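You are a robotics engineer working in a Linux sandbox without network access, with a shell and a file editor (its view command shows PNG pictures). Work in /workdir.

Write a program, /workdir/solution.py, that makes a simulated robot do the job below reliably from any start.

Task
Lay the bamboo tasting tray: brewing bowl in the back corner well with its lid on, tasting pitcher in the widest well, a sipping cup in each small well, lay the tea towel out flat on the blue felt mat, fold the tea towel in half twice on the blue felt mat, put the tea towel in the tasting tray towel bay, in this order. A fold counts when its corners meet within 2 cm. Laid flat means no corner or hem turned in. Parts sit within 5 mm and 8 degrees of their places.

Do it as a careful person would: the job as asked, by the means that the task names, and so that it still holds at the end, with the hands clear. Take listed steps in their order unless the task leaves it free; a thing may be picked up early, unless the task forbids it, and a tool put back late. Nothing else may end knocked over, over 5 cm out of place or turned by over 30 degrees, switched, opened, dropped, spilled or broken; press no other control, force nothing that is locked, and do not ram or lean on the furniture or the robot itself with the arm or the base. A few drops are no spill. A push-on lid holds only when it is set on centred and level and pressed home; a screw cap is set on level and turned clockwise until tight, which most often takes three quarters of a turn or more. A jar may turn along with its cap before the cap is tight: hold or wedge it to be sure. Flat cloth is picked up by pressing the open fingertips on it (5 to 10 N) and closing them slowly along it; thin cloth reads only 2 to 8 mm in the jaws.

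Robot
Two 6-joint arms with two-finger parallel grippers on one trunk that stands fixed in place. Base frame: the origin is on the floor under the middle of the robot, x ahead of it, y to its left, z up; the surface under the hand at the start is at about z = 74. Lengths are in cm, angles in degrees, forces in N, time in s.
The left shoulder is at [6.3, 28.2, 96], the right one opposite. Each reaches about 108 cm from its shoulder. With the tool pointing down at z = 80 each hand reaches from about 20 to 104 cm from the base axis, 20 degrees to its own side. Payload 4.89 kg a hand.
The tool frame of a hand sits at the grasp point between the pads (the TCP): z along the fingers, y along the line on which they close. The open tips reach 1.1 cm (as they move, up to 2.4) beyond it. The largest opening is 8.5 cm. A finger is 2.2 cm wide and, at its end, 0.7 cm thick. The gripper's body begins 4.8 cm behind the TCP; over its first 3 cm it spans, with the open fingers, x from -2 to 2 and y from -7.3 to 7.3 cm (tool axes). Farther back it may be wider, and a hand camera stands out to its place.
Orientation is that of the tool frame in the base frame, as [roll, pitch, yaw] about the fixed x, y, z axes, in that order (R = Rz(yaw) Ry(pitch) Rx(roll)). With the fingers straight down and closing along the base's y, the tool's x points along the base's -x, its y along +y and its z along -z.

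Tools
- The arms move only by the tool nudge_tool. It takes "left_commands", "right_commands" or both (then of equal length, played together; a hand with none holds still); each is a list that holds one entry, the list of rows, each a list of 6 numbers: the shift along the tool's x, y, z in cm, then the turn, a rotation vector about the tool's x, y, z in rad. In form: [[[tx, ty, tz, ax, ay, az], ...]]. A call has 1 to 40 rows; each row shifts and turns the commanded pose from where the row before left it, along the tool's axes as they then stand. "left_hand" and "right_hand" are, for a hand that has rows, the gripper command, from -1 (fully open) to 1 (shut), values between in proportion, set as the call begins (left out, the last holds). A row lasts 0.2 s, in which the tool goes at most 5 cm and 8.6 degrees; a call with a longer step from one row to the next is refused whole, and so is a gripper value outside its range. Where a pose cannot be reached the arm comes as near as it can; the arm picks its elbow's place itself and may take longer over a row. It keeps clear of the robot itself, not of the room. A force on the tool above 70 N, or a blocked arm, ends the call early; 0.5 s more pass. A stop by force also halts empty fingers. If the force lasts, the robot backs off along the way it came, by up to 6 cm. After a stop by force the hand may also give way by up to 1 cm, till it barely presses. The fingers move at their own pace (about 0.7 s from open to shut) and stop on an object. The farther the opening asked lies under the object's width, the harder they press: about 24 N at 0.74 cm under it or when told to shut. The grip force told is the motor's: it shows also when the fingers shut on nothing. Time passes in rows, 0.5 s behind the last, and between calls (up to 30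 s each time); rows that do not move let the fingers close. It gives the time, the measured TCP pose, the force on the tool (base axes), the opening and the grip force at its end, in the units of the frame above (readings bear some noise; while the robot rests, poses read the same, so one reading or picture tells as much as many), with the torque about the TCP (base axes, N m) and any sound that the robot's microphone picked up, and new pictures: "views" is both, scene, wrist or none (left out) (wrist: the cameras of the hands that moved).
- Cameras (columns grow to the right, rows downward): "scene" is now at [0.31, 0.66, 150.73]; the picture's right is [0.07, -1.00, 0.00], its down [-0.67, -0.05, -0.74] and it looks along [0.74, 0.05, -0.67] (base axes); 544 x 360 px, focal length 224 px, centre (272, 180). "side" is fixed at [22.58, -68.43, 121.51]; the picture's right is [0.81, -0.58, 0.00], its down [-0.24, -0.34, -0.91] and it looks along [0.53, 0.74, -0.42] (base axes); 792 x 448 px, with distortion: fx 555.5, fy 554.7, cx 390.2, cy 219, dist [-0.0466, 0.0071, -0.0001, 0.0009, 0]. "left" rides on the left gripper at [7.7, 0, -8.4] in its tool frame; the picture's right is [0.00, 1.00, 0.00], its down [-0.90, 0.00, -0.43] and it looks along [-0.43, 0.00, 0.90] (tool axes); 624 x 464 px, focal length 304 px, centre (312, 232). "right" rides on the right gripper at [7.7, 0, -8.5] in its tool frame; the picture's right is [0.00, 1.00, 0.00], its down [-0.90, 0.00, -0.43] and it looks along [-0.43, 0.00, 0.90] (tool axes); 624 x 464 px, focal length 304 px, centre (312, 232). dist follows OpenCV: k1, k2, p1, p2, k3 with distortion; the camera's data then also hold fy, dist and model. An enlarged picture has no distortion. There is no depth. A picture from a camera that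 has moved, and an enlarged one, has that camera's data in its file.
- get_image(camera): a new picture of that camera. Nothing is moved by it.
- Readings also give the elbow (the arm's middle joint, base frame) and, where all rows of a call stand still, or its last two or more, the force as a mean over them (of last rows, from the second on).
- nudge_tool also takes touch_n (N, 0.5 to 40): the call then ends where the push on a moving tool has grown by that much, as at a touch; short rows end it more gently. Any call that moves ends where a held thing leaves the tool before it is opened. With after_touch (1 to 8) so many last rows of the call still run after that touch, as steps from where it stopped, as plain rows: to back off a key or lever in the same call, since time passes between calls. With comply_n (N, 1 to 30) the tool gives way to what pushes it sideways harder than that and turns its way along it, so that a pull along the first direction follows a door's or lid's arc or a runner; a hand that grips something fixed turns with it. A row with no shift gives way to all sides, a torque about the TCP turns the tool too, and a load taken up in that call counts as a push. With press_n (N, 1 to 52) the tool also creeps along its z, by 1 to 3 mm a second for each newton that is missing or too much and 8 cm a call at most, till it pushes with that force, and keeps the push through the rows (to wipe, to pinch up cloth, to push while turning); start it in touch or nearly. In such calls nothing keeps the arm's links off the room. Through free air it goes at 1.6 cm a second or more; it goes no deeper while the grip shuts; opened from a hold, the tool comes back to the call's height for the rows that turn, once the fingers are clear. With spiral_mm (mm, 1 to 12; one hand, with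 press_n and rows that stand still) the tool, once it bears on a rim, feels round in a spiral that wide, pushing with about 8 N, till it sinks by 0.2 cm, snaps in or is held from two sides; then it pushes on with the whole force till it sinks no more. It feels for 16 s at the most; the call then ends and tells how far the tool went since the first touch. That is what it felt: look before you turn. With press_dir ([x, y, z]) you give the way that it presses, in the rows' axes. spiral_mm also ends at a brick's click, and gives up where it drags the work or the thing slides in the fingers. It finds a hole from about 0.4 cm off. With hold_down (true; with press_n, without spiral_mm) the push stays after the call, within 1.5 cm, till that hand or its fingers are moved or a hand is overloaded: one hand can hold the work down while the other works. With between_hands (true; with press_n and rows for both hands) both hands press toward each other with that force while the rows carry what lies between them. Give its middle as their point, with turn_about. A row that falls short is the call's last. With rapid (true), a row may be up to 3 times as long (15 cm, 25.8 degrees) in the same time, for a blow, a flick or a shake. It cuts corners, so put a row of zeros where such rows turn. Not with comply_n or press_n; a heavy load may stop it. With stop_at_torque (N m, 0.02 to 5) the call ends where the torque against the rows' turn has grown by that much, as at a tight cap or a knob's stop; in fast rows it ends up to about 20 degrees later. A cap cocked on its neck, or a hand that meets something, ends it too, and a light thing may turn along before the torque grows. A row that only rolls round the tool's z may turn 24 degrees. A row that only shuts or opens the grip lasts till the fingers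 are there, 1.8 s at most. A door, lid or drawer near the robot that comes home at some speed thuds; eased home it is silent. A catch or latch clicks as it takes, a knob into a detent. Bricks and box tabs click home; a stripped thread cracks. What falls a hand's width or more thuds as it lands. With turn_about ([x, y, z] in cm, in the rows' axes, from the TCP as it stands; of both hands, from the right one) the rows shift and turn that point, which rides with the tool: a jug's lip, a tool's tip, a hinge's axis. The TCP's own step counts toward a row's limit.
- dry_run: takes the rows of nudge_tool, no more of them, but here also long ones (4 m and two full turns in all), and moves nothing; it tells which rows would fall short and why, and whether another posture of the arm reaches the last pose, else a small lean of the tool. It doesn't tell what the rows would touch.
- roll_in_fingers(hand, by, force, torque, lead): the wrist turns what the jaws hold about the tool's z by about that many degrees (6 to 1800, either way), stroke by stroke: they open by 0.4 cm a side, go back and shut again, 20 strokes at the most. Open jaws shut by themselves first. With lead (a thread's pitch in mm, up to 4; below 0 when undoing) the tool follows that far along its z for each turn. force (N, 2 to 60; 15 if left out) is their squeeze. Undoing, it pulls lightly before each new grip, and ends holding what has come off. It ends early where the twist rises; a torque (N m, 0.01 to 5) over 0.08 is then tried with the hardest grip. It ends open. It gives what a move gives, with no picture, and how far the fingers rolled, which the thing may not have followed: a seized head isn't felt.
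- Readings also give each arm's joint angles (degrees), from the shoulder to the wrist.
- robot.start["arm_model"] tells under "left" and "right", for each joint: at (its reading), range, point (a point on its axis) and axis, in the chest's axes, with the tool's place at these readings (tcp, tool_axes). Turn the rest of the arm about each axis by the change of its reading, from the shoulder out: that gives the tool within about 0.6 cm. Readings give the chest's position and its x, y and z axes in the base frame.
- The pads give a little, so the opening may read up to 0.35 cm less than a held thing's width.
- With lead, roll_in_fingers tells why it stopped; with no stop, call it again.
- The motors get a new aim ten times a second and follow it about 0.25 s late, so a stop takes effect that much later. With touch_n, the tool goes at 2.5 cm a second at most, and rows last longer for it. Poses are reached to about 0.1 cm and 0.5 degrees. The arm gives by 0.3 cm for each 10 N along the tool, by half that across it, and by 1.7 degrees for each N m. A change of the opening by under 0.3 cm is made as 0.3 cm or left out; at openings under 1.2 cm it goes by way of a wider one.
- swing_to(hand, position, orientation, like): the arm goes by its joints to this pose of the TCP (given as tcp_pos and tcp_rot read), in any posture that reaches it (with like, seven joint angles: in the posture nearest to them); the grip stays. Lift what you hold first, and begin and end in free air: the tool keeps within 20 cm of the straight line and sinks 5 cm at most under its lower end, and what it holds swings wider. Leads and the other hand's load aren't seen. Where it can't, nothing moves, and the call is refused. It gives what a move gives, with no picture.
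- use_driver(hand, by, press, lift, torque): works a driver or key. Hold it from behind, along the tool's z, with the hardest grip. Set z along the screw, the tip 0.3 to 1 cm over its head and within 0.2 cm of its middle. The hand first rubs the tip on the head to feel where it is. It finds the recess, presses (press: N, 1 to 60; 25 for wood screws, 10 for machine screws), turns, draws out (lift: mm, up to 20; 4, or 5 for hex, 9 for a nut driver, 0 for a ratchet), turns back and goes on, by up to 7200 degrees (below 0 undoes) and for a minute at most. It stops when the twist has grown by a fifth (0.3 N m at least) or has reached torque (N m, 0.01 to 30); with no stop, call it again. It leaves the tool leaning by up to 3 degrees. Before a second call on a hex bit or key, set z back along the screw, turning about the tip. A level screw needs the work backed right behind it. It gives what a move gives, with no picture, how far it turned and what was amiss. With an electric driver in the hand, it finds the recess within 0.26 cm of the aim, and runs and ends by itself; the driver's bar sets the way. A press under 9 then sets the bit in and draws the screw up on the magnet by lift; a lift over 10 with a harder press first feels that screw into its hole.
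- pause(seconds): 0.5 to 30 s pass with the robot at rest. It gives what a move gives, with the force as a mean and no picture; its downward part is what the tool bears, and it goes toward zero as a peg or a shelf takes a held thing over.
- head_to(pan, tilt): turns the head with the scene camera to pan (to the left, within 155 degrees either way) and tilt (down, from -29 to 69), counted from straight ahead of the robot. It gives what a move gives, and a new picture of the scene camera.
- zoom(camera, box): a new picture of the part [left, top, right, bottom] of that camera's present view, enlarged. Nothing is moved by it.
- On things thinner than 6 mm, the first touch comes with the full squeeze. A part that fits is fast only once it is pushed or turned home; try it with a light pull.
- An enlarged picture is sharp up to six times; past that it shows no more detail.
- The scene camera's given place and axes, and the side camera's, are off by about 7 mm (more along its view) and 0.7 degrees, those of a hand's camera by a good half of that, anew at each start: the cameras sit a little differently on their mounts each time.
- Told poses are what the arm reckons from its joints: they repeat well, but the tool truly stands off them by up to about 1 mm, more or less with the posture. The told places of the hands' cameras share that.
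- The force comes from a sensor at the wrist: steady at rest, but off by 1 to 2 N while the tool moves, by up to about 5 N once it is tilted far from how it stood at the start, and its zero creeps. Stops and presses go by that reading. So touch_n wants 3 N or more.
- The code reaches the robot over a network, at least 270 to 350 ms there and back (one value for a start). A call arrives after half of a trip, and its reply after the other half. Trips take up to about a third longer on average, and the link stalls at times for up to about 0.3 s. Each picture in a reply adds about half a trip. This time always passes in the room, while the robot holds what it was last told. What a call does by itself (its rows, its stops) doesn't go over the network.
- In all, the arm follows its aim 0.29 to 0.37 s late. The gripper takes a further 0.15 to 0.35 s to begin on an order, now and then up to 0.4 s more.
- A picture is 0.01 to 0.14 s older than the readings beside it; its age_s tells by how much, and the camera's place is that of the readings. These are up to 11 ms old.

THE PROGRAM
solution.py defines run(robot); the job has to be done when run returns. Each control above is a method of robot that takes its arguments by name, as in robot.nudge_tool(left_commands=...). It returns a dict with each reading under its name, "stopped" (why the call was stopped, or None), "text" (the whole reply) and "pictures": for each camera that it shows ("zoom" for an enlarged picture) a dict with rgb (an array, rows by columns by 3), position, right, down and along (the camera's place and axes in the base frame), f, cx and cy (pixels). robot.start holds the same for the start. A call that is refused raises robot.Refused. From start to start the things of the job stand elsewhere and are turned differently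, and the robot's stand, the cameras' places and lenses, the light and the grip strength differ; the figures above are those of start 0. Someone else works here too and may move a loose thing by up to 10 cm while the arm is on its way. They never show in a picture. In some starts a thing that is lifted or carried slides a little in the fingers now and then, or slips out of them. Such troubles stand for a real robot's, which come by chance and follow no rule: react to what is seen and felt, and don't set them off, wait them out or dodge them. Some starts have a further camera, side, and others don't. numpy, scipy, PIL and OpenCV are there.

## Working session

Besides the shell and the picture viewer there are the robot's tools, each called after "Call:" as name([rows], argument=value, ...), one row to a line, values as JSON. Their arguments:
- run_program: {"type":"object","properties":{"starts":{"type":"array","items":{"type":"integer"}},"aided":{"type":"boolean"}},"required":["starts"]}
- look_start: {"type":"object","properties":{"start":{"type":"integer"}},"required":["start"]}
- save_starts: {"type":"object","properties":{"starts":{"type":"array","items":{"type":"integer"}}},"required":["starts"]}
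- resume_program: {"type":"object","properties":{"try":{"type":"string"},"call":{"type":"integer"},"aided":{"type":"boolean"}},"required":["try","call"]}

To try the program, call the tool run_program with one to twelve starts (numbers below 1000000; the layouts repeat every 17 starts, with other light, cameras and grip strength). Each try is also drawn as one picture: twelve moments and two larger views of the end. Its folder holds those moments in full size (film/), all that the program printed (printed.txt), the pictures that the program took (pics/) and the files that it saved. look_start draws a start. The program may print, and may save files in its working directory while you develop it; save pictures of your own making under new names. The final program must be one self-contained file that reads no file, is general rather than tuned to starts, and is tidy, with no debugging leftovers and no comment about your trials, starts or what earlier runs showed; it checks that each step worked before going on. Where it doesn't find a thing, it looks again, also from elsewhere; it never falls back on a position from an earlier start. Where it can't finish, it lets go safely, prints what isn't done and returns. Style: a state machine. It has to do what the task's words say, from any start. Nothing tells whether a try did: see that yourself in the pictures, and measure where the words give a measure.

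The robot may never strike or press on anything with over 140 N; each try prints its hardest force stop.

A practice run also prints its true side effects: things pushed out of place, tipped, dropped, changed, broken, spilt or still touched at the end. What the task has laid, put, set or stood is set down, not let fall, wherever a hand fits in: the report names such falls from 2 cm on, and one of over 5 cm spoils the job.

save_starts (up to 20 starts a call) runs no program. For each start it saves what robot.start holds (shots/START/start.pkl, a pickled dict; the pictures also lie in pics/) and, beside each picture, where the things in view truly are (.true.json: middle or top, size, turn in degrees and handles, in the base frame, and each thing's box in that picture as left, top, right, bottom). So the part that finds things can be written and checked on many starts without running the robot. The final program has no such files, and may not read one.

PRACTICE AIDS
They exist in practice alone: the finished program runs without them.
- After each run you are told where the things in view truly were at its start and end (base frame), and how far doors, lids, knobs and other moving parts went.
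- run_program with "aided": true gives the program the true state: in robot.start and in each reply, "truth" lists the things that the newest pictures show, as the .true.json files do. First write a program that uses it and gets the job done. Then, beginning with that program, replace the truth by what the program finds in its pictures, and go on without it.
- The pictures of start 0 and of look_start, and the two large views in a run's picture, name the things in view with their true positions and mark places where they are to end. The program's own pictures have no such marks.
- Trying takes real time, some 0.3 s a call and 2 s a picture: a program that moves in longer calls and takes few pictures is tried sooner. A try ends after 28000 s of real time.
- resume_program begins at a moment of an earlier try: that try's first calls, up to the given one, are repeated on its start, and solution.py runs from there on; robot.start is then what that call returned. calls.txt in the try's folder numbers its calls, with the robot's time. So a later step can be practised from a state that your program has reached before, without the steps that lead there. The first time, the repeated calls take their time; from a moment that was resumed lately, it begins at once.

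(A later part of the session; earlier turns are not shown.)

```bash
cd /workdir; cat src/p8_job.py; cat src/p2_mat.py
```

```text
# ---------------------------------------------------------------- the job

class Job:
    """A state machine: each state is a method that does one step, checks it and gives the next state."""

    def __init__(self, robot):
        self.robot = robot
        self.body = Body(robot)
        self.mat = self.table = None
        self.visits = Counter()
        self.to_do = ["lay the tea things in the tray", "lay the towel out flat", "fold the towel twice",
                      "put the towel in the bay"]
        self.fallback = self.find_mat
        self.bowl_offset = np.zeros(2)
        self.thing = self.grip = self.turn_by = self.target = None

    def run(self):
        state = self.find_mat
        while state is not None:
            self.visits[state.__name__] += 1
            if self.visits[state.__name__] > MOST_VISITS.get(state.__name__, 12):
                break
            try:
                state = state()
            except (Trouble, self.robot.Refused) as trouble:
                print(f"{state.__name__}: {trouble}")
                self.let_go()
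                state = self.fallback
        self.let_go()
        print("Not done: " + "; ".join(self.to_do) if self.to_do else "Done.")

    def let_go(self):
        """Set down whatever the hands hold, open them and lift them clear."""
        body = self.body
        for hand in HANDS:
            if body.squeeze(hand) > 2 and body.opening(hand) > 1.2:
                body.shift([hand], (TABLE_Z + 2 - body.position(hand)[2]) * UP, step=0.3, touch_n=4)
                body.hold([hand], opening=min(body.opening(hand) + 1.8, MAX_OPENING))
            if body.position(hand)[2] < TABLE_Z + 14:
                body.shift([hand], (TABLE_Z + 15 - body.position(hand)[2]) * UP)
            if body.opening(hand) < MAX_OPENING - 0.3:
                body.hold([hand], opening=MAX_OPENING)

    def park(self, hand):
        place = self.mat.centre + (-17, 34 * SIDE[hand])
        self.body.travel(hand, (lifted(place, TABLE_Z + 28), tool_down()), opening=MAX_OPENING)

    # ---- finding the work place

    def find_mat(self):
        """Find the mat with the head's camera, turning the head if it isn't in the picture."""
        pan = (0, 30, -30)[(self.visits["find_mat"] - 1) % 3]
        view = View.of(self.robot.head_to(pan=pan, tilt=45)["pictures"]["scene"], self.body.gains["scene"])
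        view = replace(view, clear=(view.hsv[..., 0] > 211).astype(np.float32) + (view.hsv[..., 0] < 190))
        self.mat = rough_place([view], BLUE, MAT_Z, Rect(np.array([82.0, 0.0]), 0.0, np.array([70.0, 150.0])), 6.0)
        if self.mat is None:
            return self.find_mat
        return self.calibrate_cameras

    def calibrate_cameras(self):
        """Each hand looks at the mat from several sides, which shows how its camera is really mounted."""
        body = self.body
        for hand, other in (("right", "left"), ("left", "right")):
            self.park(other)
            body.camera_error[hand], views = np.zeros(6), []
            for x, y, z, yaw, lean in ((-4, 3, 29, 80, 0), (-11, 8, 26, 0, 0), (0, 0, 14, 0, 0),
                                       (-1, 3, 16, -90, -15), (-4, 3, 29, -90, 0)):
                place = lifted(self.mat.centre + (x, y * SIDE[hand]), TABLE_Z + z)
                body.travel(hand, (place, tool_down(yaw * SIDE[hand], lean)), opening=MAX_OPENING, settle=1)
                views.append(body.look(hand))
            result = calibrate(views, self.mat.centre)
            if result is None:
                raise Trouble("the mat's outline is not clear")
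            body.camera_error[hand], self.mat = result
        body.walls = self.mat.centre + (TABLE_BACK, TABLE_LEFT) + WALL_GAP
        self.table = Table(body, self.mat)
        self.fallback = self.inspect_tray
        return self.inspect_tray

    # ---- the tea things

    def survey(self):
        """Look over the table's left part, and from further places if something is missing."""
        body, table, views = self.body, self.table, []
        area = Rect(self.mat.centre + (5, 25), 0.0, np.array([58.0, 80.0]))
        for places in (((-1, 8), (5, 24), (9, 41), (-5, 41)), ((-12, -5), (-8, 20), (10, 30), (-8, 48))):
            for place in sorted(places, key=lambda place: place[1], reverse=body.position("left")[1] > 22):
                body.travel("left", (lifted(self.mat.centre + place, TABLE_Z + 23), tool_down(-110, -25)), settle=1)
                views.append(body.look("left"))
            table.tray = find_tray(views, area, table.tray)
            if table.tray is None:
                continue
            table.things = find_things(views, area, table.tray, self.mat)
            lid = self.seated(LID, lifted(table.tray.at(*WELLS[0][1]), WELL_Z + LID_SEAT), 1.5)
            if lid is not None:
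                table.things = [thing for thing in table.things if thing.kind is not BOWL]
                table.things.append(Thing(BOWL, lifted(table.tray.at(*WELLS[0][1] + self.bowl_offset), WELL_Z)))
            if len(table.things) + (self.grip is not None) >= sum(kind.count for kind in KINDS):
                break
        if table.tray is None:
            raise Trouble("the tray is not to be seen")
        return views

    def seated(self, kind, goal, within=0.35):
        return next((thing for thing in self.table.things if thing.kind is kind
                     and dist(thing.foot[:2], goal[:2]) < within and abs(thing.foot[2] - goal[2]) < 0.5), None)

    def goal(self, kind, well):
        if kind is LID:
            return lifted(self.table.tray.at(*well + self.bowl_offset), WELL_Z + LID_SEAT)
        return lifted(self.table.tray.at(*well), WELL_Z)

    def inspect_tray(self):
        """See which things sit in their places, and choose the next one."""
        self.grip = None
        views, table, done = self.survey(), self.table, []
        for kind, well, _ in (WELLS[0], (LID, *WELLS[0][1:]), *WELLS[1:]):
            goal = self.goal(kind, well)
            thing = self.seated(kind, goal)
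            if thing is None:
                break
            done.append(thing)
            if kind is BOWL:
                self.bowl_offset = table.tray.local(thing.foot) - well
        else:
            self.to_do.pop(0)
            return self.after_tray()
        spare = [thing for thing in table.things if thing.kind is kind and not any(thing is d for d in done)]
        if not spare:
            raise Trouble(f"the {kind.name} is not to be seen")
        self.thing, self.target = min(spare, key=lambda thing: dist(thing.foot, goal)), goal
        self.turn_by = wrap(table.tray.yaw - spout_heading(views, self.thing)) if kind is PITCHER else None
        return self.take_thing

    def ignored(self):
        """The things that the held one may come close to."""
        return [self.thing] + [thing for thing in self.table.things if thing.kind is BOWL and self.thing.kind is LID
                               and thing.foot[2] > TABLE_Z + 1]

    def take_thing(self):
        """Come down on the thing, looking again on the way, and grip it."""
        body, table, thing = self.body, self.table, self.thing
        kind = thing.kind
        grip = table.plan_grip(thing, self.target, self.ignored(), self.turn_by)
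        if grip is None:
            self.target, self.turn_by = table.free_spot(thing), None
            grip = table.plan_grip(thing, self.target, self.ignored(), None)
        if grip is None:
            raise Trouble(f"no way to take the {kind.name}")
        body.travel("left", raised(grip.pose(thing.foot), HOVER), opening=MAX_OPENING, settle=1)
        for height in (kind.bite + 1.5, 0.0):
            view = body.look("left")
            seen = locate([view], kind, thing.foot, 1.0)
            if seen.score < LEAST_SCORE or dist(seen.foot, thing.foot) > 0.7 or self.neighbour_moved(view):
                self.let_go()
                return self.inspect_tray
            thing.foot = seen.foot
            if height:
                body.go({"left": [raised(grip.pose(thing.foot), height)]}, step=2.5, opening=grip.opening, settle=1)
        if body.move({"left": [grip.pose(thing.foot)]}, step=0.3, touch_n=5):
            if body.position("left")[2] > grip.pose(thing.foot)[0][2] + 0.4:
                raise Trouble(f"the fingers met something beside the {kind.name}")
            body.shift(["left"], 0.12 * UP)
        body.hold(["left"], opening=max(kind.grip_width - 1.2, 0.0))
        if abs(body.opening("left") - kind.grip_width) > 0.55 or body.squeeze("left") < 5:
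            body.hold(["left"], opening=grip.opening)
            raise Trouble(f"the {kind.name} is not in the fingers")
        self.grip = grip
        return self.carry_thing

    def neighbour_moved(self, view):
        """Whether a thing that this picture should show is gone from its place."""
        for thing in self.table.things:
            rim = lifted(thing.foot[:2] + thing.kind.radius * direction(np.arange(0, 360, 30)).T, thing.top)
            if (thing is not self.thing and thing.foot[2] < TABLE_Z + 1 and dist(thing.foot, self.thing.foot) < 18
                    and view.sample(view.clear, rim[None]).min() > 0.9
                    and locate([view], thing.kind, thing.foot, 0.8).score < 0.7 * LEAST_SCORE):
                return True
        return False

    def carry_thing(self):
        """Lift the thing and carry it low to its place; it goes back if it slides or the tray has moved."""
        body, table, grip, thing = self.body, self.table, self.grip, self.thing
        foot = body.position("left") - grip.pose(np.zeros(3))[0]
        cost, release = table.best_release(grip, self.target, self.ignored(), self.turn_by)
        if cost == np.inf:
            raise Trouble(f"no room to set the {thing.kind.name} down")
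        path = table.carry_path(grip, foot, release, self.target, self.ignored())
        gripped = body.look("left")
        body.go({"left": path[:1]}, step=1.2, settle=2)
        if sameness(gripped, body.look("left"), thing) < LEAST_SAMENESS:
            print(f"The {thing.kind.name} has slid in the fingers.")
            self.target = foot
            return self.set_thing_down
        body.go({"left": path[1:]}, step=2.5, settle=1)
        if body.opening("left") < thing.kind.grip_width - 0.8:
            raise Trouble(f"the {thing.kind.name} has left the fingers")
        if table.tray.outside(self.target) < 0 and fit_tray([body.look("left")], table.tray, 0.45)[1] < 0.2:
            print("The tray is no longer where it was.")
            body.go({"left": path[-2::-1]}, step=2.5)
            self.target = foot
        else:
            self.grip = release
        return self.set_thing_down

    def set_thing_down(self):
        """Lower the thing till it touches; if it meets the edge of its seat, feel round for the lowest spot."""
        body = self.body
        position, rotation = self.grip.pose(self.target)

        def height_at(offset, rise):
            for stop, rise in ((0.7, rise), (-1.3, 0.0)):
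                z = body.position("left")[2] + rise
                body.go({"left": [raised(body.pose("left"), rise), (lifted(position[:2] + offset, z), rotation)]},
                        step=0.5)
                if body.shift(["left"], (position[2] + stop - z) * UP, step=0.13, touch_n=3.5):
                    break
            return body.position("left")[2] - position[2]

        offsets = [np.zeros(2), *(0.35 * direction(np.arange(0, 360, 60)).T)]
        heights = [height_at(offsets[0], 0.0)]
        if self.table.tray.outside(self.target) < 0:
            while heights[-1] > max(0.27, heights[0] - 0.25) and len(heights) < len(offsets):
                heights.append(height_at(offsets[len(heights)], 0.9))
            if heights[-1] > max(0.27, heights[0] - 0.25):
                height_at(offsets[0], 0.9)
        body.hold(["left"], opening=self.grip.opening)
        body.shift(["left"], (HOVER - 2) * UP, step=2.0)
        body.hold(["left"], opening=MAX_OPENING)
        return self.inspect_tray


MOST_VISITS = {"find_mat": 6, "calibrate_cameras": 3, "inspect_tray": 20, "take_thing": 16, "carry_thing": 14,
               "set_thing_down": 14}


def run(robot):
    Job(robot).run()
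# ---------------------------------------------------------------- the mat and the cameras

def largest(mask):
    """The largest connected part of a mask."""
    labels, count = ndimage.label(mask)
    return labels == 1 + np.argmax(np.bincount(labels.ravel(), minlength=2)[1:]) if count else labels > 0


def mat_outline(view):
    """Pixels on the mat's edge, where it borders on the bare table."""
    mat = ndimage.binary_fill_holes(largest(ndimage.binary_opening(view.coloured(BLUE) * view.clear > 0, iterations=2)))
    if mat.sum() < 2000:
        return np.zeros((0, 2))
    light = cv2.GaussianBlur(view.rgb[..., 0], (0, 0), 0.8)
    dark, bright = ndimage.minimum_filter(light, 9), ndimage.maximum_filter(light, 9)
    rim = ndimage.binary_dilation(mat, iterations=3) & ~ndimage.binary_erosion(mat, iterations=3)
    hidden = (view.clear == 0) | (view.coloured(RED) + view.coloured(BAMBOO) > 0)
    rim &= (bright > 1.6 * dark) & ~ndimage.binary_dilation(hidden, iterations=5, border_value=1)
    level = light - (dark + bright) / 2
    points = []
    for step in np.eye(2, dtype=int):
        following = np.roll(level, -step[::-1], (0, 1))
        rows, columns = np.nonzero(rim & (level * following < 0))
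        share = level[rows, columns] / (level - following)[rows, columns]
        points.append(np.column_stack([columns, rows]) + 0.5 + share[:, None] * step)
    return np.vstack(points)


def calibrate(views, near):
    """A camera's mounting error and the mat, from the mat's outline in views with different headings."""
    outlines = [mat_outline(view)[::3] for view in views]
    guess = rough_place(views, BLUE, MAT_Z, Rect(near, 0.0, np.full(2, 60.0)), 7.0)
    if guess is None or min(map(len, outlines)) < 50:
        return None

    def misses(p):
        """The outline's distances from the rectangle, as angles of view."""
        mat = Rect(p[6:8], p[8], p[9:])
        moved = [view.shifted(p) for view in views]
        return np.concatenate([mat.outside(view.on_plane(pixels, MAT_Z)) / (view.position[2] - MAT_Z)
                               for view, pixels in zip(moved, outlines)])

    def cost(p, tolerance):
        fit = tolerance * np.tanh(misses(p) / tolerance)
        return np.r_[fit / 0.0007 * np.sqrt(8 * len(views) / len(fit)), p[:3] / 0.5, p[3:6] / 0.007]

    p = np.r_[np.zeros(6), guess.centre, guess.yaw, guess.size]
    for tolerance in (0.03, 0.01, 0.003):
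        p = least_squares(cost, p, args=(tolerance,), x_scale="jac").x
    if np.percentile(np.abs(misses(p)), 60) > 0.003:
        return None
    return p[:6], Rect(p[6:8], p[8], p[9:])
```

Call:
run_program(starts=[0,1,2,3,4,5,6,7,8,9,10,11], aided=true)

```text
start 0: the program crashed; ended at 208 s after 95 calls; force stops 0; side effects: tt towel is still touched; picture: runs/020_start0/film.png
truly, at the start (base frame, cm): bamboo tasting tray middle [73.7, 30.3, 75.1], turned -91.0 degrees; brewing bowl middle [91.9, 48.8, 76.4], turned -7.0 degrees; tasting pitcher middle [90.9, 25.2, 76.4], turned -3.0 degrees; sipping cup middle [91.5, 16.2, 75.4], turned 2.0 degrees; sipping cup middle [104.1, 18.1, 75.4], turned -13.0 degrees; brewing bowl lid middle [96.8, 34.3, 75.3], turned 4.0 degrees; tea towel middle [77.4, -31.9, 75.4], its own corners [[80.0, -33.5, 74.1], [85.5, -37.3, 74.1], [72.6, -39.1, 74.1], [66.9, -22.2, 74.7]], 37% lying open; blue felt mat top [81.0, -5.5, 74.4], turned -90.0 degrees; tasting tray towel bay top [73.6, 23.5, 74.6], turned -91.0 degrees; bamboo size sign middle [74.0, -56.0, 80.9], turned -85.0 degrees
truly, at the end (base frame, cm): bamboo tasting tray middle [73.7, 30.3, 75.1], turned -91.0 degrees; brewing bowl middle [91.9, 48.8, 76.4], turned -7.0 degrees; tasting pitcher middle [90.9, 25.2, 76.4], turned -3.0 degrees; sipping cup middle [91.5, 16.2, 75.4], turned 2.0 degrees; sipping cup middle [104.1, 18.1, 75.4], turned -13.0 degrees; brewing bowl lid middle [96.8, 34.3, 75.3], turned 4.0 degrees; tea towel middle [74.7, -5.5, 75.8], its own corners [[74.6, 8.0, 80.2], [74.1, -17.9, 79.9], [67.8, -16.4, 74.5], [67.5, 5.3, 74.5]], 49% lying open; blue felt mat top [81.0, -5.5, 74.4], turned -90.0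 degrees; tasting tray towel bay top [73.6, 23.5, 74.6], turned -91.0 degrees; bamboo size sign middle [74.0, -56.0, 80.9], turned -85.0 degrees; folded green t-shirt middle [74.3, -55.7, 77.1], turned -89.0 degrees; lacquer tray middle [94.5, -55.0, 74.6], turned -90.0 degrees
Traceback (most recent call last):
  File "solution.py", line 1461, in run
    c.fold(t,P,G)
    ~~~~~~^^^^^^^
  File "solution.py", line 1119, in fold
    raise Trouble("the towel's lower layer has moved")
<run_path>.Trouble: the towel's lower layer has moved

start 1: the program crashed; ended at 103 s after 51 calls; force stops 0; side effects: tt towel is still touched; picture: runs/020_start1/film.png
truly, at the start (base frame, cm): bamboo tasting tray middle [72.2, 36.6, 75.1], turned -86.0 degrees; brewing bowl middle [93.8, 48.5, 76.4], turned 17.0 degrees; tasting pitcher middle [94.2, 27.5, 76.4], turned -7.0 degrees; sipping cup middle [89.0, 16.7, 75.4], turned 9.0 degrees; sipping cup middle [104.8, 15.4, 75.4], turned -21.0 degrees; brewing bowl lid middle [96.0, 35.7, 75.3], turned 3.0 degrees; tea towel middle [77.4, -31.9, 75.4], its own corners [[80.0, -33.5, 74.1], [85.5, -37.3, 74.1], [72.6, -39.1, 74.1], [66.9, -22.2, 74.7]], 37% lying open; blue felt mat top [81.0, -5.5, 74.4], turned -90.0 degrees; tasting tray towel bay top [72.7, 29.8, 74.6], turned -86.0 degrees; bamboo size sign middle [74.0, -56.0, 80.9], turned -85.0 degrees; folded green t-shirt middle [74.3, -55.7, 77.1], turned -89.0 degrees; folded green t-shirt middle [75.4, -56.4, 75.0], turned -91.0 degrees
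truly, at the end (base frame, cm): bamboo tasting tray middle [72.2, 36.6, 75.1], turned -86.0 degrees; brewing bowl middle [93.8, 48.5, 76.4], turned 17.0 degrees; tasting pitcher middle [94.2, 27.5, 76.4], turned -7.0 degrees; sipping cup middle [89.0, 16.7, 75.4], turned 9.0 degrees; sipping cup middle [104.8, 15.4, 75.4], turned -21.0 degrees; brewing bowl lid middle [96.0, 35.7, 75.3], turned 3.0 degrees; tea towel middle [80.8, -6.1, 74.6], its own corners [[92.6, 7.8, 74.5], [95.7, -18.4, 74.5], [66.7, -20.5, 74.5], [66.0, 6.6, 74.5]], 96% lying open; blue felt mat top [81.0, -5.5, 74.4], turned -90.0 degrees; tasting tray towel bay top [72.7, 29.8, 74.6], turned -86.0 degrees; lacquer tray middle [94.5, -55.0, 74.6], turned -90.0 degrees; folded green t-shirt middle [74.3, -55.7, 77.1], turned -89.0 degrees; folded green t-shirt middle [75.4, -56.4, 75.0], turned -91.0 degrees; bamboo size sign middle [74.0, -56.0, 80.9], turned -85.0 degrees
Traceback (most recent call last):
  File "solution.py", line 1458, in run
    hover(c,P); c.take(P); log('PINCH',[(b.opening(h),b.squeeze(h)) for h in hands])
                ~~~~~~^^^
  File "solution.py", line 1009, in take
    raise Trouble("the fingers did not catch the towel")
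<run_path>.Trouble: the fingers did not catch the towel

start 2: the program crashed; ended at 99 s after 51 calls; force stops 0; side effects: tt towel is still touched; picture: runs/020_start2/film.png
truly, at the start (base frame, cm): bamboo tasting tray middle [74.0, 32.7, 75.1], turned -86.0 degrees; brewing bowl middle [93.2, 45.3, 76.4], turned 11.0 degrees; tasting pitcher middle [94.6, 27.7, 76.4], turned -10.0 degrees; sipping cup middle [90.8, 19.5, 75.4], turned -14.0 degrees; sipping cup middle [101.0, 17.4, 75.4], turned 21.0 degrees; brewing bowl lid middle [96.8, 35.9, 75.3], turned 2.0 degrees; tea towel middle [77.4, -31.9, 75.4], its own corners [[80.0, -33.5, 74.1], [85.5, -37.3, 74.1], [72.6, -39.1, 74.1], [66.9, -22.2, 74.7]], 37% lying open; blue felt mat top [81.0, -5.5, 74.4], turned -90.0 degrees; tasting tray towel bay top [74.4, 25.9, 74.6], turned -86.0 degrees
truly, at the end (base frame, cm): bamboo tasting tray middle [74.0, 32.7, 75.1], turned -86.0 degrees; brewing bowl middle [93.2, 45.3, 76.4], turned 11.0 degrees; tasting pitcher middle [94.6, 27.7, 76.4], turned -10.0 degrees; sipping cup middle [90.8, 19.5, 75.4], turned -14.0 degrees; sipping cup middle [101.0, 17.4, 75.4], turned 21.0 degrees; brewing bowl lid middle [96.8, 35.9, 75.3], turned 2.0 degrees; tea towel middle [81.1, -6.4, 74.6], its own corners [[92.5, 8.0, 74.6], [94.8, -18.3, 74.5], [67.5, -20.9, 74.5], [66.2, 6.3, 74.5]], 94% lying open; blue felt mat top [81.0, -5.5, 74.4], turned -90.0 degrees; tasting tray towel bay top [74.4, 25.9, 74.6], turned -86.0 degrees; lacquer tray middle [94.5, -55.0, 74.6], turned -90.0 degrees; folded green t-shirt middle [74.3, -55.7, 77.1], turned -89.0 degrees; folded green t-shirt middle [75.4, -56.4, 75.0], turned -91.0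 degrees; bamboo size sign middle [74.0, -56.0, 80.9], turned -85.0 degrees
Traceback (most recent call last):
  File "solution.py", line 1458, in run
    hover(c,P); c.take(P); log('PINCH',[(b.opening(h),b.squeeze(h)) for h in hands])
                ~~~~~~^^^
  File "solution.py", line 1009, in take
    raise Trouble("the fingers did not catch the towel")
<run_path>.Trouble: the fingers did not catch the towel

start 3: the program crashed; ended at 109 s after 56 calls; force stops 0; side effects: tt towel is still touched; picture: runs/020_start3/film.png
truly, at the start (base frame, cm): bamboo tasting tray middle [72.8, 36.4, 75.1], turned -96.0 degrees; brewing bowl middle [94.2, 49.5, 76.4], turned -22.0 degrees; tasting pitcher middle [92.6, 27.2, 76.4], turned -4.0 degrees; sipping cup middle [91.0, 15.9, 75.4], turned 3.0 degrees; sipping cup middle [103.6, 7.7, 75.4], turned -34.0 degrees; brewing bowl lid middle [95.3, 38.0, 75.3], turned -14.0 degrees; tea towel middle [77.4, -31.9, 75.4], its own corners [[80.0, -33.5, 74.1], [85.5, -37.3, 74.1], [72.6, -39.1, 74.1], [66.9, -22.2, 74.7]], 37% lying open; blue felt mat top [81.0, -5.5, 74.4], turned -90.0 degrees; tasting tray towel bay top [72.1, 29.6, 74.6], turned -96.0 degrees; bamboo size sign middle [74.0, -56.0, 80.9], turned -85.0 degrees; folded green t-shirt middle [74.3, -55.7, 77.1], turned -89.0 degrees; folded green t-shirt middle [75.4, -56.4, 75.0], turned -91.0 degrees
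truly, at the end (base frame, cm): bamboo tasting tray middle [72.8, 36.4, 75.1], turned -96.0 degrees; brewing bowl middle [94.2, 49.5, 76.4], turned -22.0 degrees; tasting pitcher middle [92.6, 27.2, 76.4], turned -4.0 degrees; sipping cup middle [91.0, 15.9, 75.4], turned 3.0 degrees; sipping cup middle [103.6, 7.7, 75.4], turned -34.0 degrees; brewing bowl lid middle [95.3, 38.0, 75.3], turned -14.0 degrees; tea towel middle [74.3, -6.0, 75.7], its own corners [[72.6, 7.7, 80.1], [74.6, -19.3, 79.5], [67.3, -19.9, 74.5], [65.5, 6.8, 74.9]], 51% lying open; blue felt mat top [81.0, -5.5, 74.4], turned -90.0 degrees; tasting tray towel bay top [72.1, 29.6, 74.6], turned -96.0 degrees; bamboo size sign middle [74.0, -56.0, 80.9], turned -85.0 degrees; folded green t-shirt middle [74.3, -55.7, 77.1], turned -89.0 degrees; lacquer tray middle [94.5, -55.0, 74.6], turned -90.0 degrees
Traceback (most recent call last):
  File "solution.py", line 1461, in run
    c.fold(t,P,G)
    ~~~~~~^^^^^^^
  File "solution.py", line 1119, in fold
    raise Trouble("the towel's lower layer has moved")
<run_path>.Trouble: the towel's lower layer has moved

start 4: the program crashed; ended at 102 s after 51 calls; force stops 0; side effects: tt towel is still touched; picture: runs/020_start4/film.png
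truly, at the start (base frame, cm): bamboo tasting tray middle [71.6, 35.5, 75.1], turned -88.0 degrees; brewing bowl middle [101.4, 36.8, 76.4], turned -3.0 degrees; tasting pitcher middle [87.8, 26.3, 76.4], turned 12.0 degrees; sipping cup middle [91.0, 16.3, 75.4], turned 5.0 degrees; sipping cup middle [96.4, 24.9, 75.4], turned -22.0 degrees; brewing bowl lid middle [91.4, 40.0, 75.3], turned 3.0 degrees; tea towel middle [77.4, -31.9, 75.4], its own corners [[80.0, -33.5, 74.1], [85.5, -37.3, 74.1], [72.6, -39.1, 74.1], [66.9, -22.2, 74.7]], 37% lying open; blue felt mat top [81.0, -5.5, 74.4], turned -90.0 degrees; tasting tray towel bay top [71.8, 28.7, 74.6], turned -88.0 degrees; bamboo size sign middle [74.0, -56.0, 80.9], turned -85.0 degrees; folded green t-shirt middle [74.3, -55.7, 77.1], turned -89.0 degrees; folded green t-shirt middle [75.4, -56.4, 75.0], turned -91.0 degrees
truly, at the end (base frame, cm): bamboo tasting tray middle [71.6, 35.5, 75.1], turned -88.0 degrees; brewing bowl middle [101.4, 36.8, 76.4], turned -3.0 degrees; tasting pitcher middle [87.8, 26.3, 76.4], turned 12.0 degrees; sipping cup middle [91.0, 16.3, 75.4], turned 5.0 degrees; sipping cup middle [96.4, 24.9, 75.4], turned -22.0 degrees; brewing bowl lid middle [91.4, 40.0, 75.3], turned 3.0 degrees; tea towel middle [81.0, -5.1, 74.5], its own corners [[94.0, 9.9, 74.5], [94.8, -17.2, 74.6], [68.0, -20.1, 74.5], [66.5, 5.7, 74.5]], 96% lying open; blue felt mat top [81.0, -5.5, 74.4], turned -90.0 degrees; tasting tray towel bay top [71.8, 28.7, 74.6], turned -88.0 degrees; lacquer tray middle [94.5, -55.0, 74.6], turned -90.0 degrees; folded green t-shirt middle [74.3, -55.7, 77.1], turned -89.0 degrees
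Traceback (most recent call last):
  File "solution.py", line 1458, in run
    hover(c,P); c.take(P); log('PINCH',[(b.opening(h),b.squeeze(h)) for h in hands])
                ~~~~~~^^^
  File "solution.py", line 1009, in take
    raise Trouble("the fingers did not catch the towel")
<run_path>.Trouble: the fingers did not catch the towel

start 5: the program crashed; ended at 151 s after 74 calls; force stops 0; side effects: tt towel is still touched; picture: runs/020_start5/film.png
truly, at the start (base frame, cm): bamboo tasting tray middle [73.3, 36.4, 75.1], turned -94.0 degrees; brewing bowl middle [97.3, 47.7, 76.4], turned 16.0 degrees; tasting pitcher middle [94.0, 28.0, 76.4], turned 0.0 degrees; sipping cup middle [91.6, 17.1, 75.4], turned 4.0 degrees; sipping cup middle [100.4, 19.0, 75.4], turned 5.0 degrees; brewing bowl lid middle [97.5, 35.9, 75.3], turned 3.0 degrees; tea towel middle [77.4, -31.9, 75.4], its own corners [[80.0, -33.5, 74.1], [85.5, -37.3, 74.1], [72.6, -39.1, 74.1], [66.9, -22.2, 74.7]], 37% lying open; blue felt mat top [81.0, -5.5, 74.4], turned -90.0 degrees; tasting tray towel bay top [72.8, 29.6, 74.6], turned -94.0 degrees
truly, at the end (base frame, cm): bamboo tasting tray middle [73.3, 36.4, 75.1], turned -94.0 degrees; brewing bowl middle [97.3, 47.7, 76.4], turned 16.0 degrees; tasting pitcher middle [94.0, 28.0, 76.4], turned 0.0 degrees; sipping cup middle [91.6, 17.1, 75.4], turned 4.0 degrees; sipping cup middle [100.4, 19.0, 75.4], turned 5.0 degrees; brewing bowl lid middle [97.5, 35.9, 75.3], turned 3.0 degrees; tea towel middle [74.3, -6.3, 75.5], its own corners [[66.7, 8.3, 75.5], [73.4, 7.9, 79.4], [72.8, -20.6, 80.4], [66.0, -20.2, 74.5]], 56% lying open; blue felt mat top [81.0, -5.5, 74.4], turned -90.0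 degrees; tasting tray towel bay top [72.8, 29.6, 74.6], turned -94.0 degrees; bamboo size sign middle [74.0, -56.0, 80.9], turned -85.0 degrees; folded green t-shirt middle [74.3, -55.7, 77.1], turned -89.0 degrees; lacquer tray middle [94.5, -55.0, 74.6], turned -90.0 degrees
Traceback (most recent call last):
  File "solution.py", line 1461, in run
    c.fold(t,P,G)
    ~~~~~~^^^^^^^
  File "solution.py", line 1119, in fold
    raise Trouble("the towel's lower layer has moved")
<run_path>.Trouble: the towel's lower layer has moved

start 6: the program crashed; ended at 98 s after 51 calls; force stops 0; side effects: tt towel is still touched; picture: runs/020_start6/film.png
truly, at the start (base frame, cm): bamboo tasting tray middle [72.8, 34.3, 75.1], turned -91.0 degrees; brewing bowl middle [97.0, 44.5, 76.4], turned -24.0 degrees; tasting pitcher middle [93.6, 26.7, 76.4], turned 4.0 degrees; sipping cup middle [89.1, 18.6, 75.4], turned -23.0 degrees; sipping cup middle [103.5, 18.4, 75.4], turned -5.0 degrees; brewing bowl lid middle [95.8, 35.2, 75.3], turned 4.0 degrees; tea towel middle [77.4, -31.9, 75.4], its own corners [[80.0, -33.5, 74.1], [85.5, -37.3, 74.1], [72.6, -39.1, 74.1], [66.9, -22.2, 74.7]], 37% lying open; blue felt mat top [81.0, -5.5, 74.4], turned -90.0 degrees; tasting tray towel bay top [72.6, 27.5, 74.6], turned -91.0 degrees; bamboo size sign middle [74.0, -56.0, 80.9], turned -85.0 degrees; folded green t-shirt middle [74.3, -55.7, 77.1], turned -89.0 degrees
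truly, at the end (base frame, cm): bamboo tasting tray middle [72.8, 34.3, 75.1], turned -91.0 degrees; brewing bowl middle [97.0, 44.5, 76.4], turned -24.0 degrees; tasting pitcher middle [93.6, 26.7, 76.4], turned 4.0 degrees; sipping cup middle [89.1, 18.6, 75.4], turned -23.0 degrees; sipping cup middle [103.5, 18.4, 75.4], turned -5.0 degrees; brewing bowl lid middle [95.8, 35.2, 75.3], turned 4.0 degrees; tea towel middle [81.0, -6.0, 74.6], its own corners [[92.9, 8.4, 74.5], [94.7, -17.8, 74.6], [67.8, -20.6, 74.5], [65.8, 6.3, 74.8]], 95% lying open; blue felt mat top [81.0, -5.5, 74.4], turned -90.0 degrees; tasting tray towel bay top [72.6, 27.5, 74.6], turned -91.0 degrees; lacquer tray middle [94.5, -55.0, 74.6], turned -90.0 degrees; folded green t-shirt middle [74.3, -55.7, 77.1], turned -89.0 degrees; folded green t-shirt middle [75.4, -56.4, 75.0], turned -91.0 degrees; bamboo size sign middle [74.0, -56.0, 80.9], turned -85.0 degrees
Traceback (most recent call last):
  File "solution.py", line 1458, in run
    hover(c,P); c.take(P); log('PINCH',[(b.opening(h),b.squeeze(h)) for h in hands])
                ~~~~~~^^^
  File "solution.py", line 1009, in take
    raise Trouble("the fingers did not catch the towel")
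<run_path>.Trouble: the fingers did not catch the towel

start 7: the program crashed; ended at 104 s after 53 calls; force stops 0; side effects: tt towel is still touched; picture: runs/020_start7/film.png
truly, at the start (base frame, cm): bamboo tasting tray middle [74.0, 35.4, 75.1], turned -88.0 degrees; brewing bowl middle [92.3, 44.0, 76.4], turned 4.0 degrees; tasting pitcher middle [91.5, 27.5, 76.4], turned -6.0 degrees; sipping cup middle [90.3, 15.4, 75.4], turned -2.0 degrees; sipping cup middle [104.9, 16.1, 75.4], turned 22.0 degrees; brewing bowl lid middle [94.0, 35.7, 75.3], turned -6.0 degrees; tea towel middle [77.4, -31.9, 75.4], its own corners [[80.0, -33.5, 74.1], [85.5, -37.3, 74.1], [72.6, -39.1, 74.1], [66.9, -22.2, 74.7]], 37% lying open; blue felt mat top [81.0, -5.5, 74.4], turned -90.0 degrees; tasting tray towel bay top [74.2, 28.6, 74.6], turned -88.0 degrees
truly, at the end (base frame, cm): bamboo tasting tray middle [74.0, 35.4, 75.1], turned -88.0 degrees; brewing bowl middle [92.3, 44.0, 76.4], turned 4.0 degrees; tasting pitcher middle [91.5, 27.5, 76.4], turned -6.0 degrees; sipping cup middle [90.3, 15.4, 75.4], turned -2.0 degrees; sipping cup middle [104.9, 16.1, 75.4], turned 22.0 degrees; brewing bowl lid middle [94.0, 35.7, 75.3], turned -6.0 degrees; tea towel middle [80.6, -7.0, 74.6], its own corners [[93.1, 7.2, 74.5], [94.1, -19.2, 74.6], [66.7, -21.3, 74.5], [66.0, 6.1, 74.6]], 96% lying open; blue felt mat top [81.0, -5.5, 74.4], turned -90.0 degrees; tasting tray towel bay top [74.2, 28.6, 74.6], turned -88.0 degrees; lacquer tray middle [94.5, -55.0, 74.6], turned -90.0 degrees; folded green t-shirt middle [74.3, -55.7, 77.1], turned -89.0 degrees; folded green t-shirt middle [75.4, -56.4, 75.0], turned -91.0 degrees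; bamboo size sign middle [74.0, -56.0, 80.9], turned -85.0 degrees
Traceback (most recent call last):
  File "solution.py", line 1458, in run
    hover(c,P); c.take(P); log('PINCH',[(b.opening(h),b.squeeze(h)) for h in hands])
                ~~~~~~^^^
  File "solution.py", line 1009, in take
    raise Trouble("the fingers did not catch the towel")
<run_path>.Trouble: the fingers did not catch the towel

start 8: the program crashed; ended at 97 s after 51 calls; force stops 0; side effects: tt towel is still touched; picture: runs/020_start8/film.png
truly, at the start (base frame, cm): bamboo tasting tray middle [74.0, 32.0, 75.1], turned -90.0 degrees; brewing bowl middle [96.0, 47.1, 76.4], turned -3.0 degrees; tasting pitcher middle [91.9, 27.1, 76.4], turned -2.0 degrees; sipping cup middle [91.3, 14.8, 75.4], turned -3.0 degrees; sipping cup middle [100.4, 12.9, 75.4], turned 26.0 degrees; brewing bowl lid middle [92.5, 35.7, 75.3], turned 27.0 degrees; tea towel middle [77.4, -31.9, 75.4], its own corners [[80.0, -33.5, 74.1], [85.5, -37.3, 74.1], [72.6, -39.1, 74.1], [66.9, -22.2, 74.7]], 37% lying open; blue felt mat top [81.0, -5.5, 74.4], turned -90.0 degrees; tasting tray towel bay top [74.0, 25.2, 74.6], turned -90.0 degrees; bamboo size sign middle [74.0, -56.0, 80.9], turned -85.0 degrees; folded green t-shirt middle [74.3, -55.7, 77.1], turned -89.0 degrees; folded green t-shirt middle [75.4, -56.4, 75.0], turned -91.0 degrees
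truly, at the end (base frame, cm): bamboo tasting tray middle [74.0, 32.0, 75.1], turned -90.0 degrees; brewing bowl middle [96.0, 47.1, 76.4], turned -3.0 degrees; tasting pitcher middle [91.9, 27.1, 76.4], turned -2.0 degrees; sipping cup middle [91.3, 14.8, 75.4], turned -3.0 degrees; sipping cup middle [100.4, 12.9, 75.4], turned 26.0 degrees; brewing bowl lid middle [92.5, 35.7, 75.3], turned 27.0 degrees; tea towel middle [81.4, -6.7, 74.5], its own corners [[93.6, 7.2, 74.9], [96.1, -19.9, 74.5], [67.0, -20.6, 74.5], [66.6, 6.6, 74.5]], 96% lying open; blue felt mat top [81.0, -5.5, 74.4], turned -90.0 degrees; tasting tray towel bay top [74.0, 25.2, 74.6], turned -90.0 degrees; lacquer tray middle [94.5, -55.0, 74.6], turned -90.0 degrees; folded green t-shirt middle [74.3, -55.7, 77.1], turned -89.0 degrees; folded green t-shirt middle [75.4, -56.4, 75.0], turned -91.0 degrees; bamboo size sign middle [74.0, -56.0, 80.9], turned -85.0 degrees
Traceback (most recent call last):
  File "solution.py", line 1458, in run
    hover(c,P); c.take(P); log('PINCH',[(b.opening(h),b.squeeze(h)) for h in hands])
                ~~~~~~^^^
  File "solution.py", line 1009, in take
    raise Trouble("the fingers did not catch the towel")
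<run_path>.Trouble: the fingers did not catch the towel

start 9: the program crashed; ended at 104 s after 56 calls; force stops 0; side effects: tt towel is still touched; picture: runs/020_start9/film.png
truly, at the start (base frame, cm): bamboo tasting tray middle [74.6, 33.8, 75.1], turned -89.0 degrees; brewing bowl middle [97.5, 47.7, 76.4], turned -1.0 degrees; tasting pitcher middle [94.3, 27.3, 76.4], turned -4.0 degrees; sipping cup middle [91.3, 14.4, 75.4], turned -11.0 degrees; sipping cup middle [101.4, 19.7, 75.4], turned -2.0 degrees; brewing bowl lid middle [91.2, 39.7, 75.3], turned 1.0 degrees; tea towel middle [77.4, -31.9, 75.4], its own corners [[80.0, -33.5, 74.1], [85.5, -37.3, 74.1], [72.6, -39.1, 74.1], [66.9, -22.2, 74.7]], 37% lying open; blue felt mat top [81.0, -5.5, 74.4], turned -90.0 degrees; tasting tray towel bay top [74.7, 27.0, 74.6], turned -89.0 degrees
truly, at the end (base frame, cm): bamboo tasting tray middle [74.6, 33.8, 75.1], turned -89.0 degrees; brewing bowl middle [97.5, 47.7, 76.4], turned -1.0 degrees; tasting pitcher middle [94.3, 27.3, 76.4], turned -4.0 degrees; sipping cup middle [91.3, 14.4, 75.4], turned -11.0 degrees; sipping cup middle [101.4, 19.7, 75.4], turned -2.0 degrees; brewing bowl lid middle [91.2, 39.7, 75.3], turned 1.0 degrees; tea towel middle [74.6, -6.3, 75.7], its own corners [[72.7, 7.8, 79.9], [75.0, -19.3, 79.5], [67.6, -20.5, 74.5], [65.7, 6.5, 74.5]], 51% lying open; blue felt mat top [81.0, -5.5, 74.4], turned -90.0 degrees; tasting tray towel bay top [74.7, 27.0, 74.6], turned -89.0 degrees; bamboo size sign middle [74.0, -56.0, 80.9], turned -85.0 degrees; folded green t-shirt middle [74.3, -55.7, 77.1], turned -89.0 degrees; folded green t-shirt middle [75.4, -56.4, 75.0], turned -91.0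 degrees; lacquer tray middle [94.5, -55.0, 74.6], turned -90.0 degrees
Traceback (most recent call last):
  File "solution.py", line 1461, in run
    c.fold(t,P,G)
    ~~~~~~^^^^^^^
  File "solution.py", line 1119, in fold
    raise Trouble("the towel's lower layer has moved")
<run_path>.Trouble: the towel's lower layer has moved

start 10: the program crashed; ended at 103 s after 51 calls; force stops 0; side effects: tt towel is still touched; picture: runs/020_start10/film.png
truly, at the start (base frame, cm): bamboo tasting tray middle [72.3, 32.0, 75.1], turned -94.0 degrees; brewing bowl middle [94.5, 45.7, 76.4], turned 5.0 degrees; tasting pitcher middle [90.5, 24.4, 76.4], turned -9.0 degrees; sipping cup middle [89.6, 16.9, 75.4], turned -2.0 degrees; sipping cup middle [99.0, 15.8, 75.4], turned 11.0 degrees; brewing bowl lid middle [96.7, 35.4, 75.3], turned -15.0 degrees; tea towel middle [77.4, -31.9, 75.4], its own corners [[80.0, -33.5, 74.1], [85.5, -37.3, 74.1], [72.6, -39.1, 74.1], [66.9, -22.2, 74.7]], 37% lying open; blue felt mat top [81.0, -5.5, 74.4], turned -90.0 degrees; tasting tray towel bay top [71.8, 25.2, 74.6], turned -94.0 degrees
truly, at the end (base frame, cm): bamboo tasting tray middle [72.3, 32.0, 75.1], turned -94.0 degrees; brewing bowl middle [94.5, 45.7, 76.4], turned 5.0 degrees; tasting pitcher middle [90.5, 24.4, 76.4], turned -9.0 degrees; sipping cup middle [89.6, 16.9, 75.4], turned -2.0 degrees; sipping cup middle [99.0, 15.8, 75.4], turned 11.0 degrees; brewing bowl lid middle [96.7, 35.4, 75.3], turned -15.0 degrees; tea towel middle [80.8, -5.9, 74.5], its own corners [[92.5, 7.9, 74.7], [96.5, -17.8, 74.5], [67.4, -20.7, 74.5], [65.6, 6.3, 74.5]], 97% lying open; blue felt mat top [81.0, -5.5, 74.4], turned -90.0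 degrees; tasting tray towel bay top [71.8, 25.2, 74.6], turned -94.0 degrees; lacquer tray middle [94.5, -55.0, 74.6], turned -90.0 degrees; folded green t-shirt middle [74.3, -55.7, 77.1], turned -89.0 degrees; folded green t-shirt middle [75.4, -56.4, 75.0], turned -91.0 degrees; bamboo size sign middle [74.0, -56.0, 80.9], turned -85.0 degrees
Traceback (most recent call last):
  File "solution.py", line 1458, in run
    hover(c,P); c.take(P); log('PINCH',[(b.opening(h),b.squeeze(h)) for h in hands])
                ~~~~~~^^^
  File "solution.py", line 1009, in take
    raise Trouble("the fingers did not catch the towel")
<run_path>.Trouble: the fingers did not catch the towel

start 11: the program crashed; ended at 106 s after 56 calls; force stops 0; side effects: tt towel is still touched; picture: runs/020_start11/film.png
truly, at the start (base frame, cm): bamboo tasting tray middle [73.4, 36.6, 75.1], turned -89.0 degrees; brewing bowl middle [98.4, 43.9, 76.4], turned 2.0 degrees; tasting pitcher middle [94.1, 27.2, 76.4], turned -5.0 degrees; sipping cup middle [90.1, 15.4, 75.4], turned -16.0 degrees; sipping cup middle [102.1, 9.8, 75.4], turned -13.0 degrees; brewing bowl lid middle [90.5, 35.5, 75.3], turned 1.0 degrees; tea towel middle [77.4, -31.9, 75.4], its own corners [[80.0, -33.5, 74.1], [85.5, -37.3, 74.1], [72.6, -39.1, 74.1], [66.9, -22.2, 74.7]], 37% lying open; blue felt mat top [81.0, -5.5, 74.4], turned -90.0 degrees; tasting tray towel bay top [73.6, 29.8, 74.6], turned -89.0 degrees; bamboo size sign middle [74.0, -56.0, 80.9], turned -85.0 degrees; folded green t-shirt middle [74.3, -55.7, 77.1], turned -89.0 degrees; folded green t-shirt middle [75.4, -56.4, 75.0], turned -91.0 degrees
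truly, at the end (base frame, cm): bamboo tasting tray middle [73.4, 36.6, 75.1], turned -89.0 degrees; brewing bowl middle [98.4, 43.9, 76.4], turned 2.0 degrees; tasting pitcher middle [94.1, 27.2, 76.4], turned -5.0 degrees; sipping cup middle [90.1, 15.4, 75.4], turned -16.0 degrees; sipping cup middle [102.1, 9.8, 75.4], turned -13.0 degrees; brewing bowl lid middle [90.5, 35.5, 75.3], turned 1.0 degrees; tea towel middle [74.7, -6.5, 75.7], its own corners [[73.0, 6.9, 80.2], [74.6, -20.2, 80.0], [67.4, -20.5, 74.5], [66.4, 5.7, 76.3]], 50% lying open; blue felt mat top [81.0, -5.5, 74.4], turned -90.0 degrees; tasting tray towel bay top [73.6, 29.8, 74.6], turned -89.0 degrees; bamboo size sign middle [74.0, -56.0, 80.9], turned -85.0 degrees; folded green t-shirt middle [74.3, -55.7, 77.1], turned -89.0 degrees
Traceback (most recent call last):
  File "solution.py", line 1461, in run
    c.fold(t,P,G)
    ~~~~~~^^^^^^^
  File "solution.py", line 1119, in fold
    raise Trouble("the towel's lower layer has moved")
<run_path>.Trouble: the towel's lower layer has moved
```

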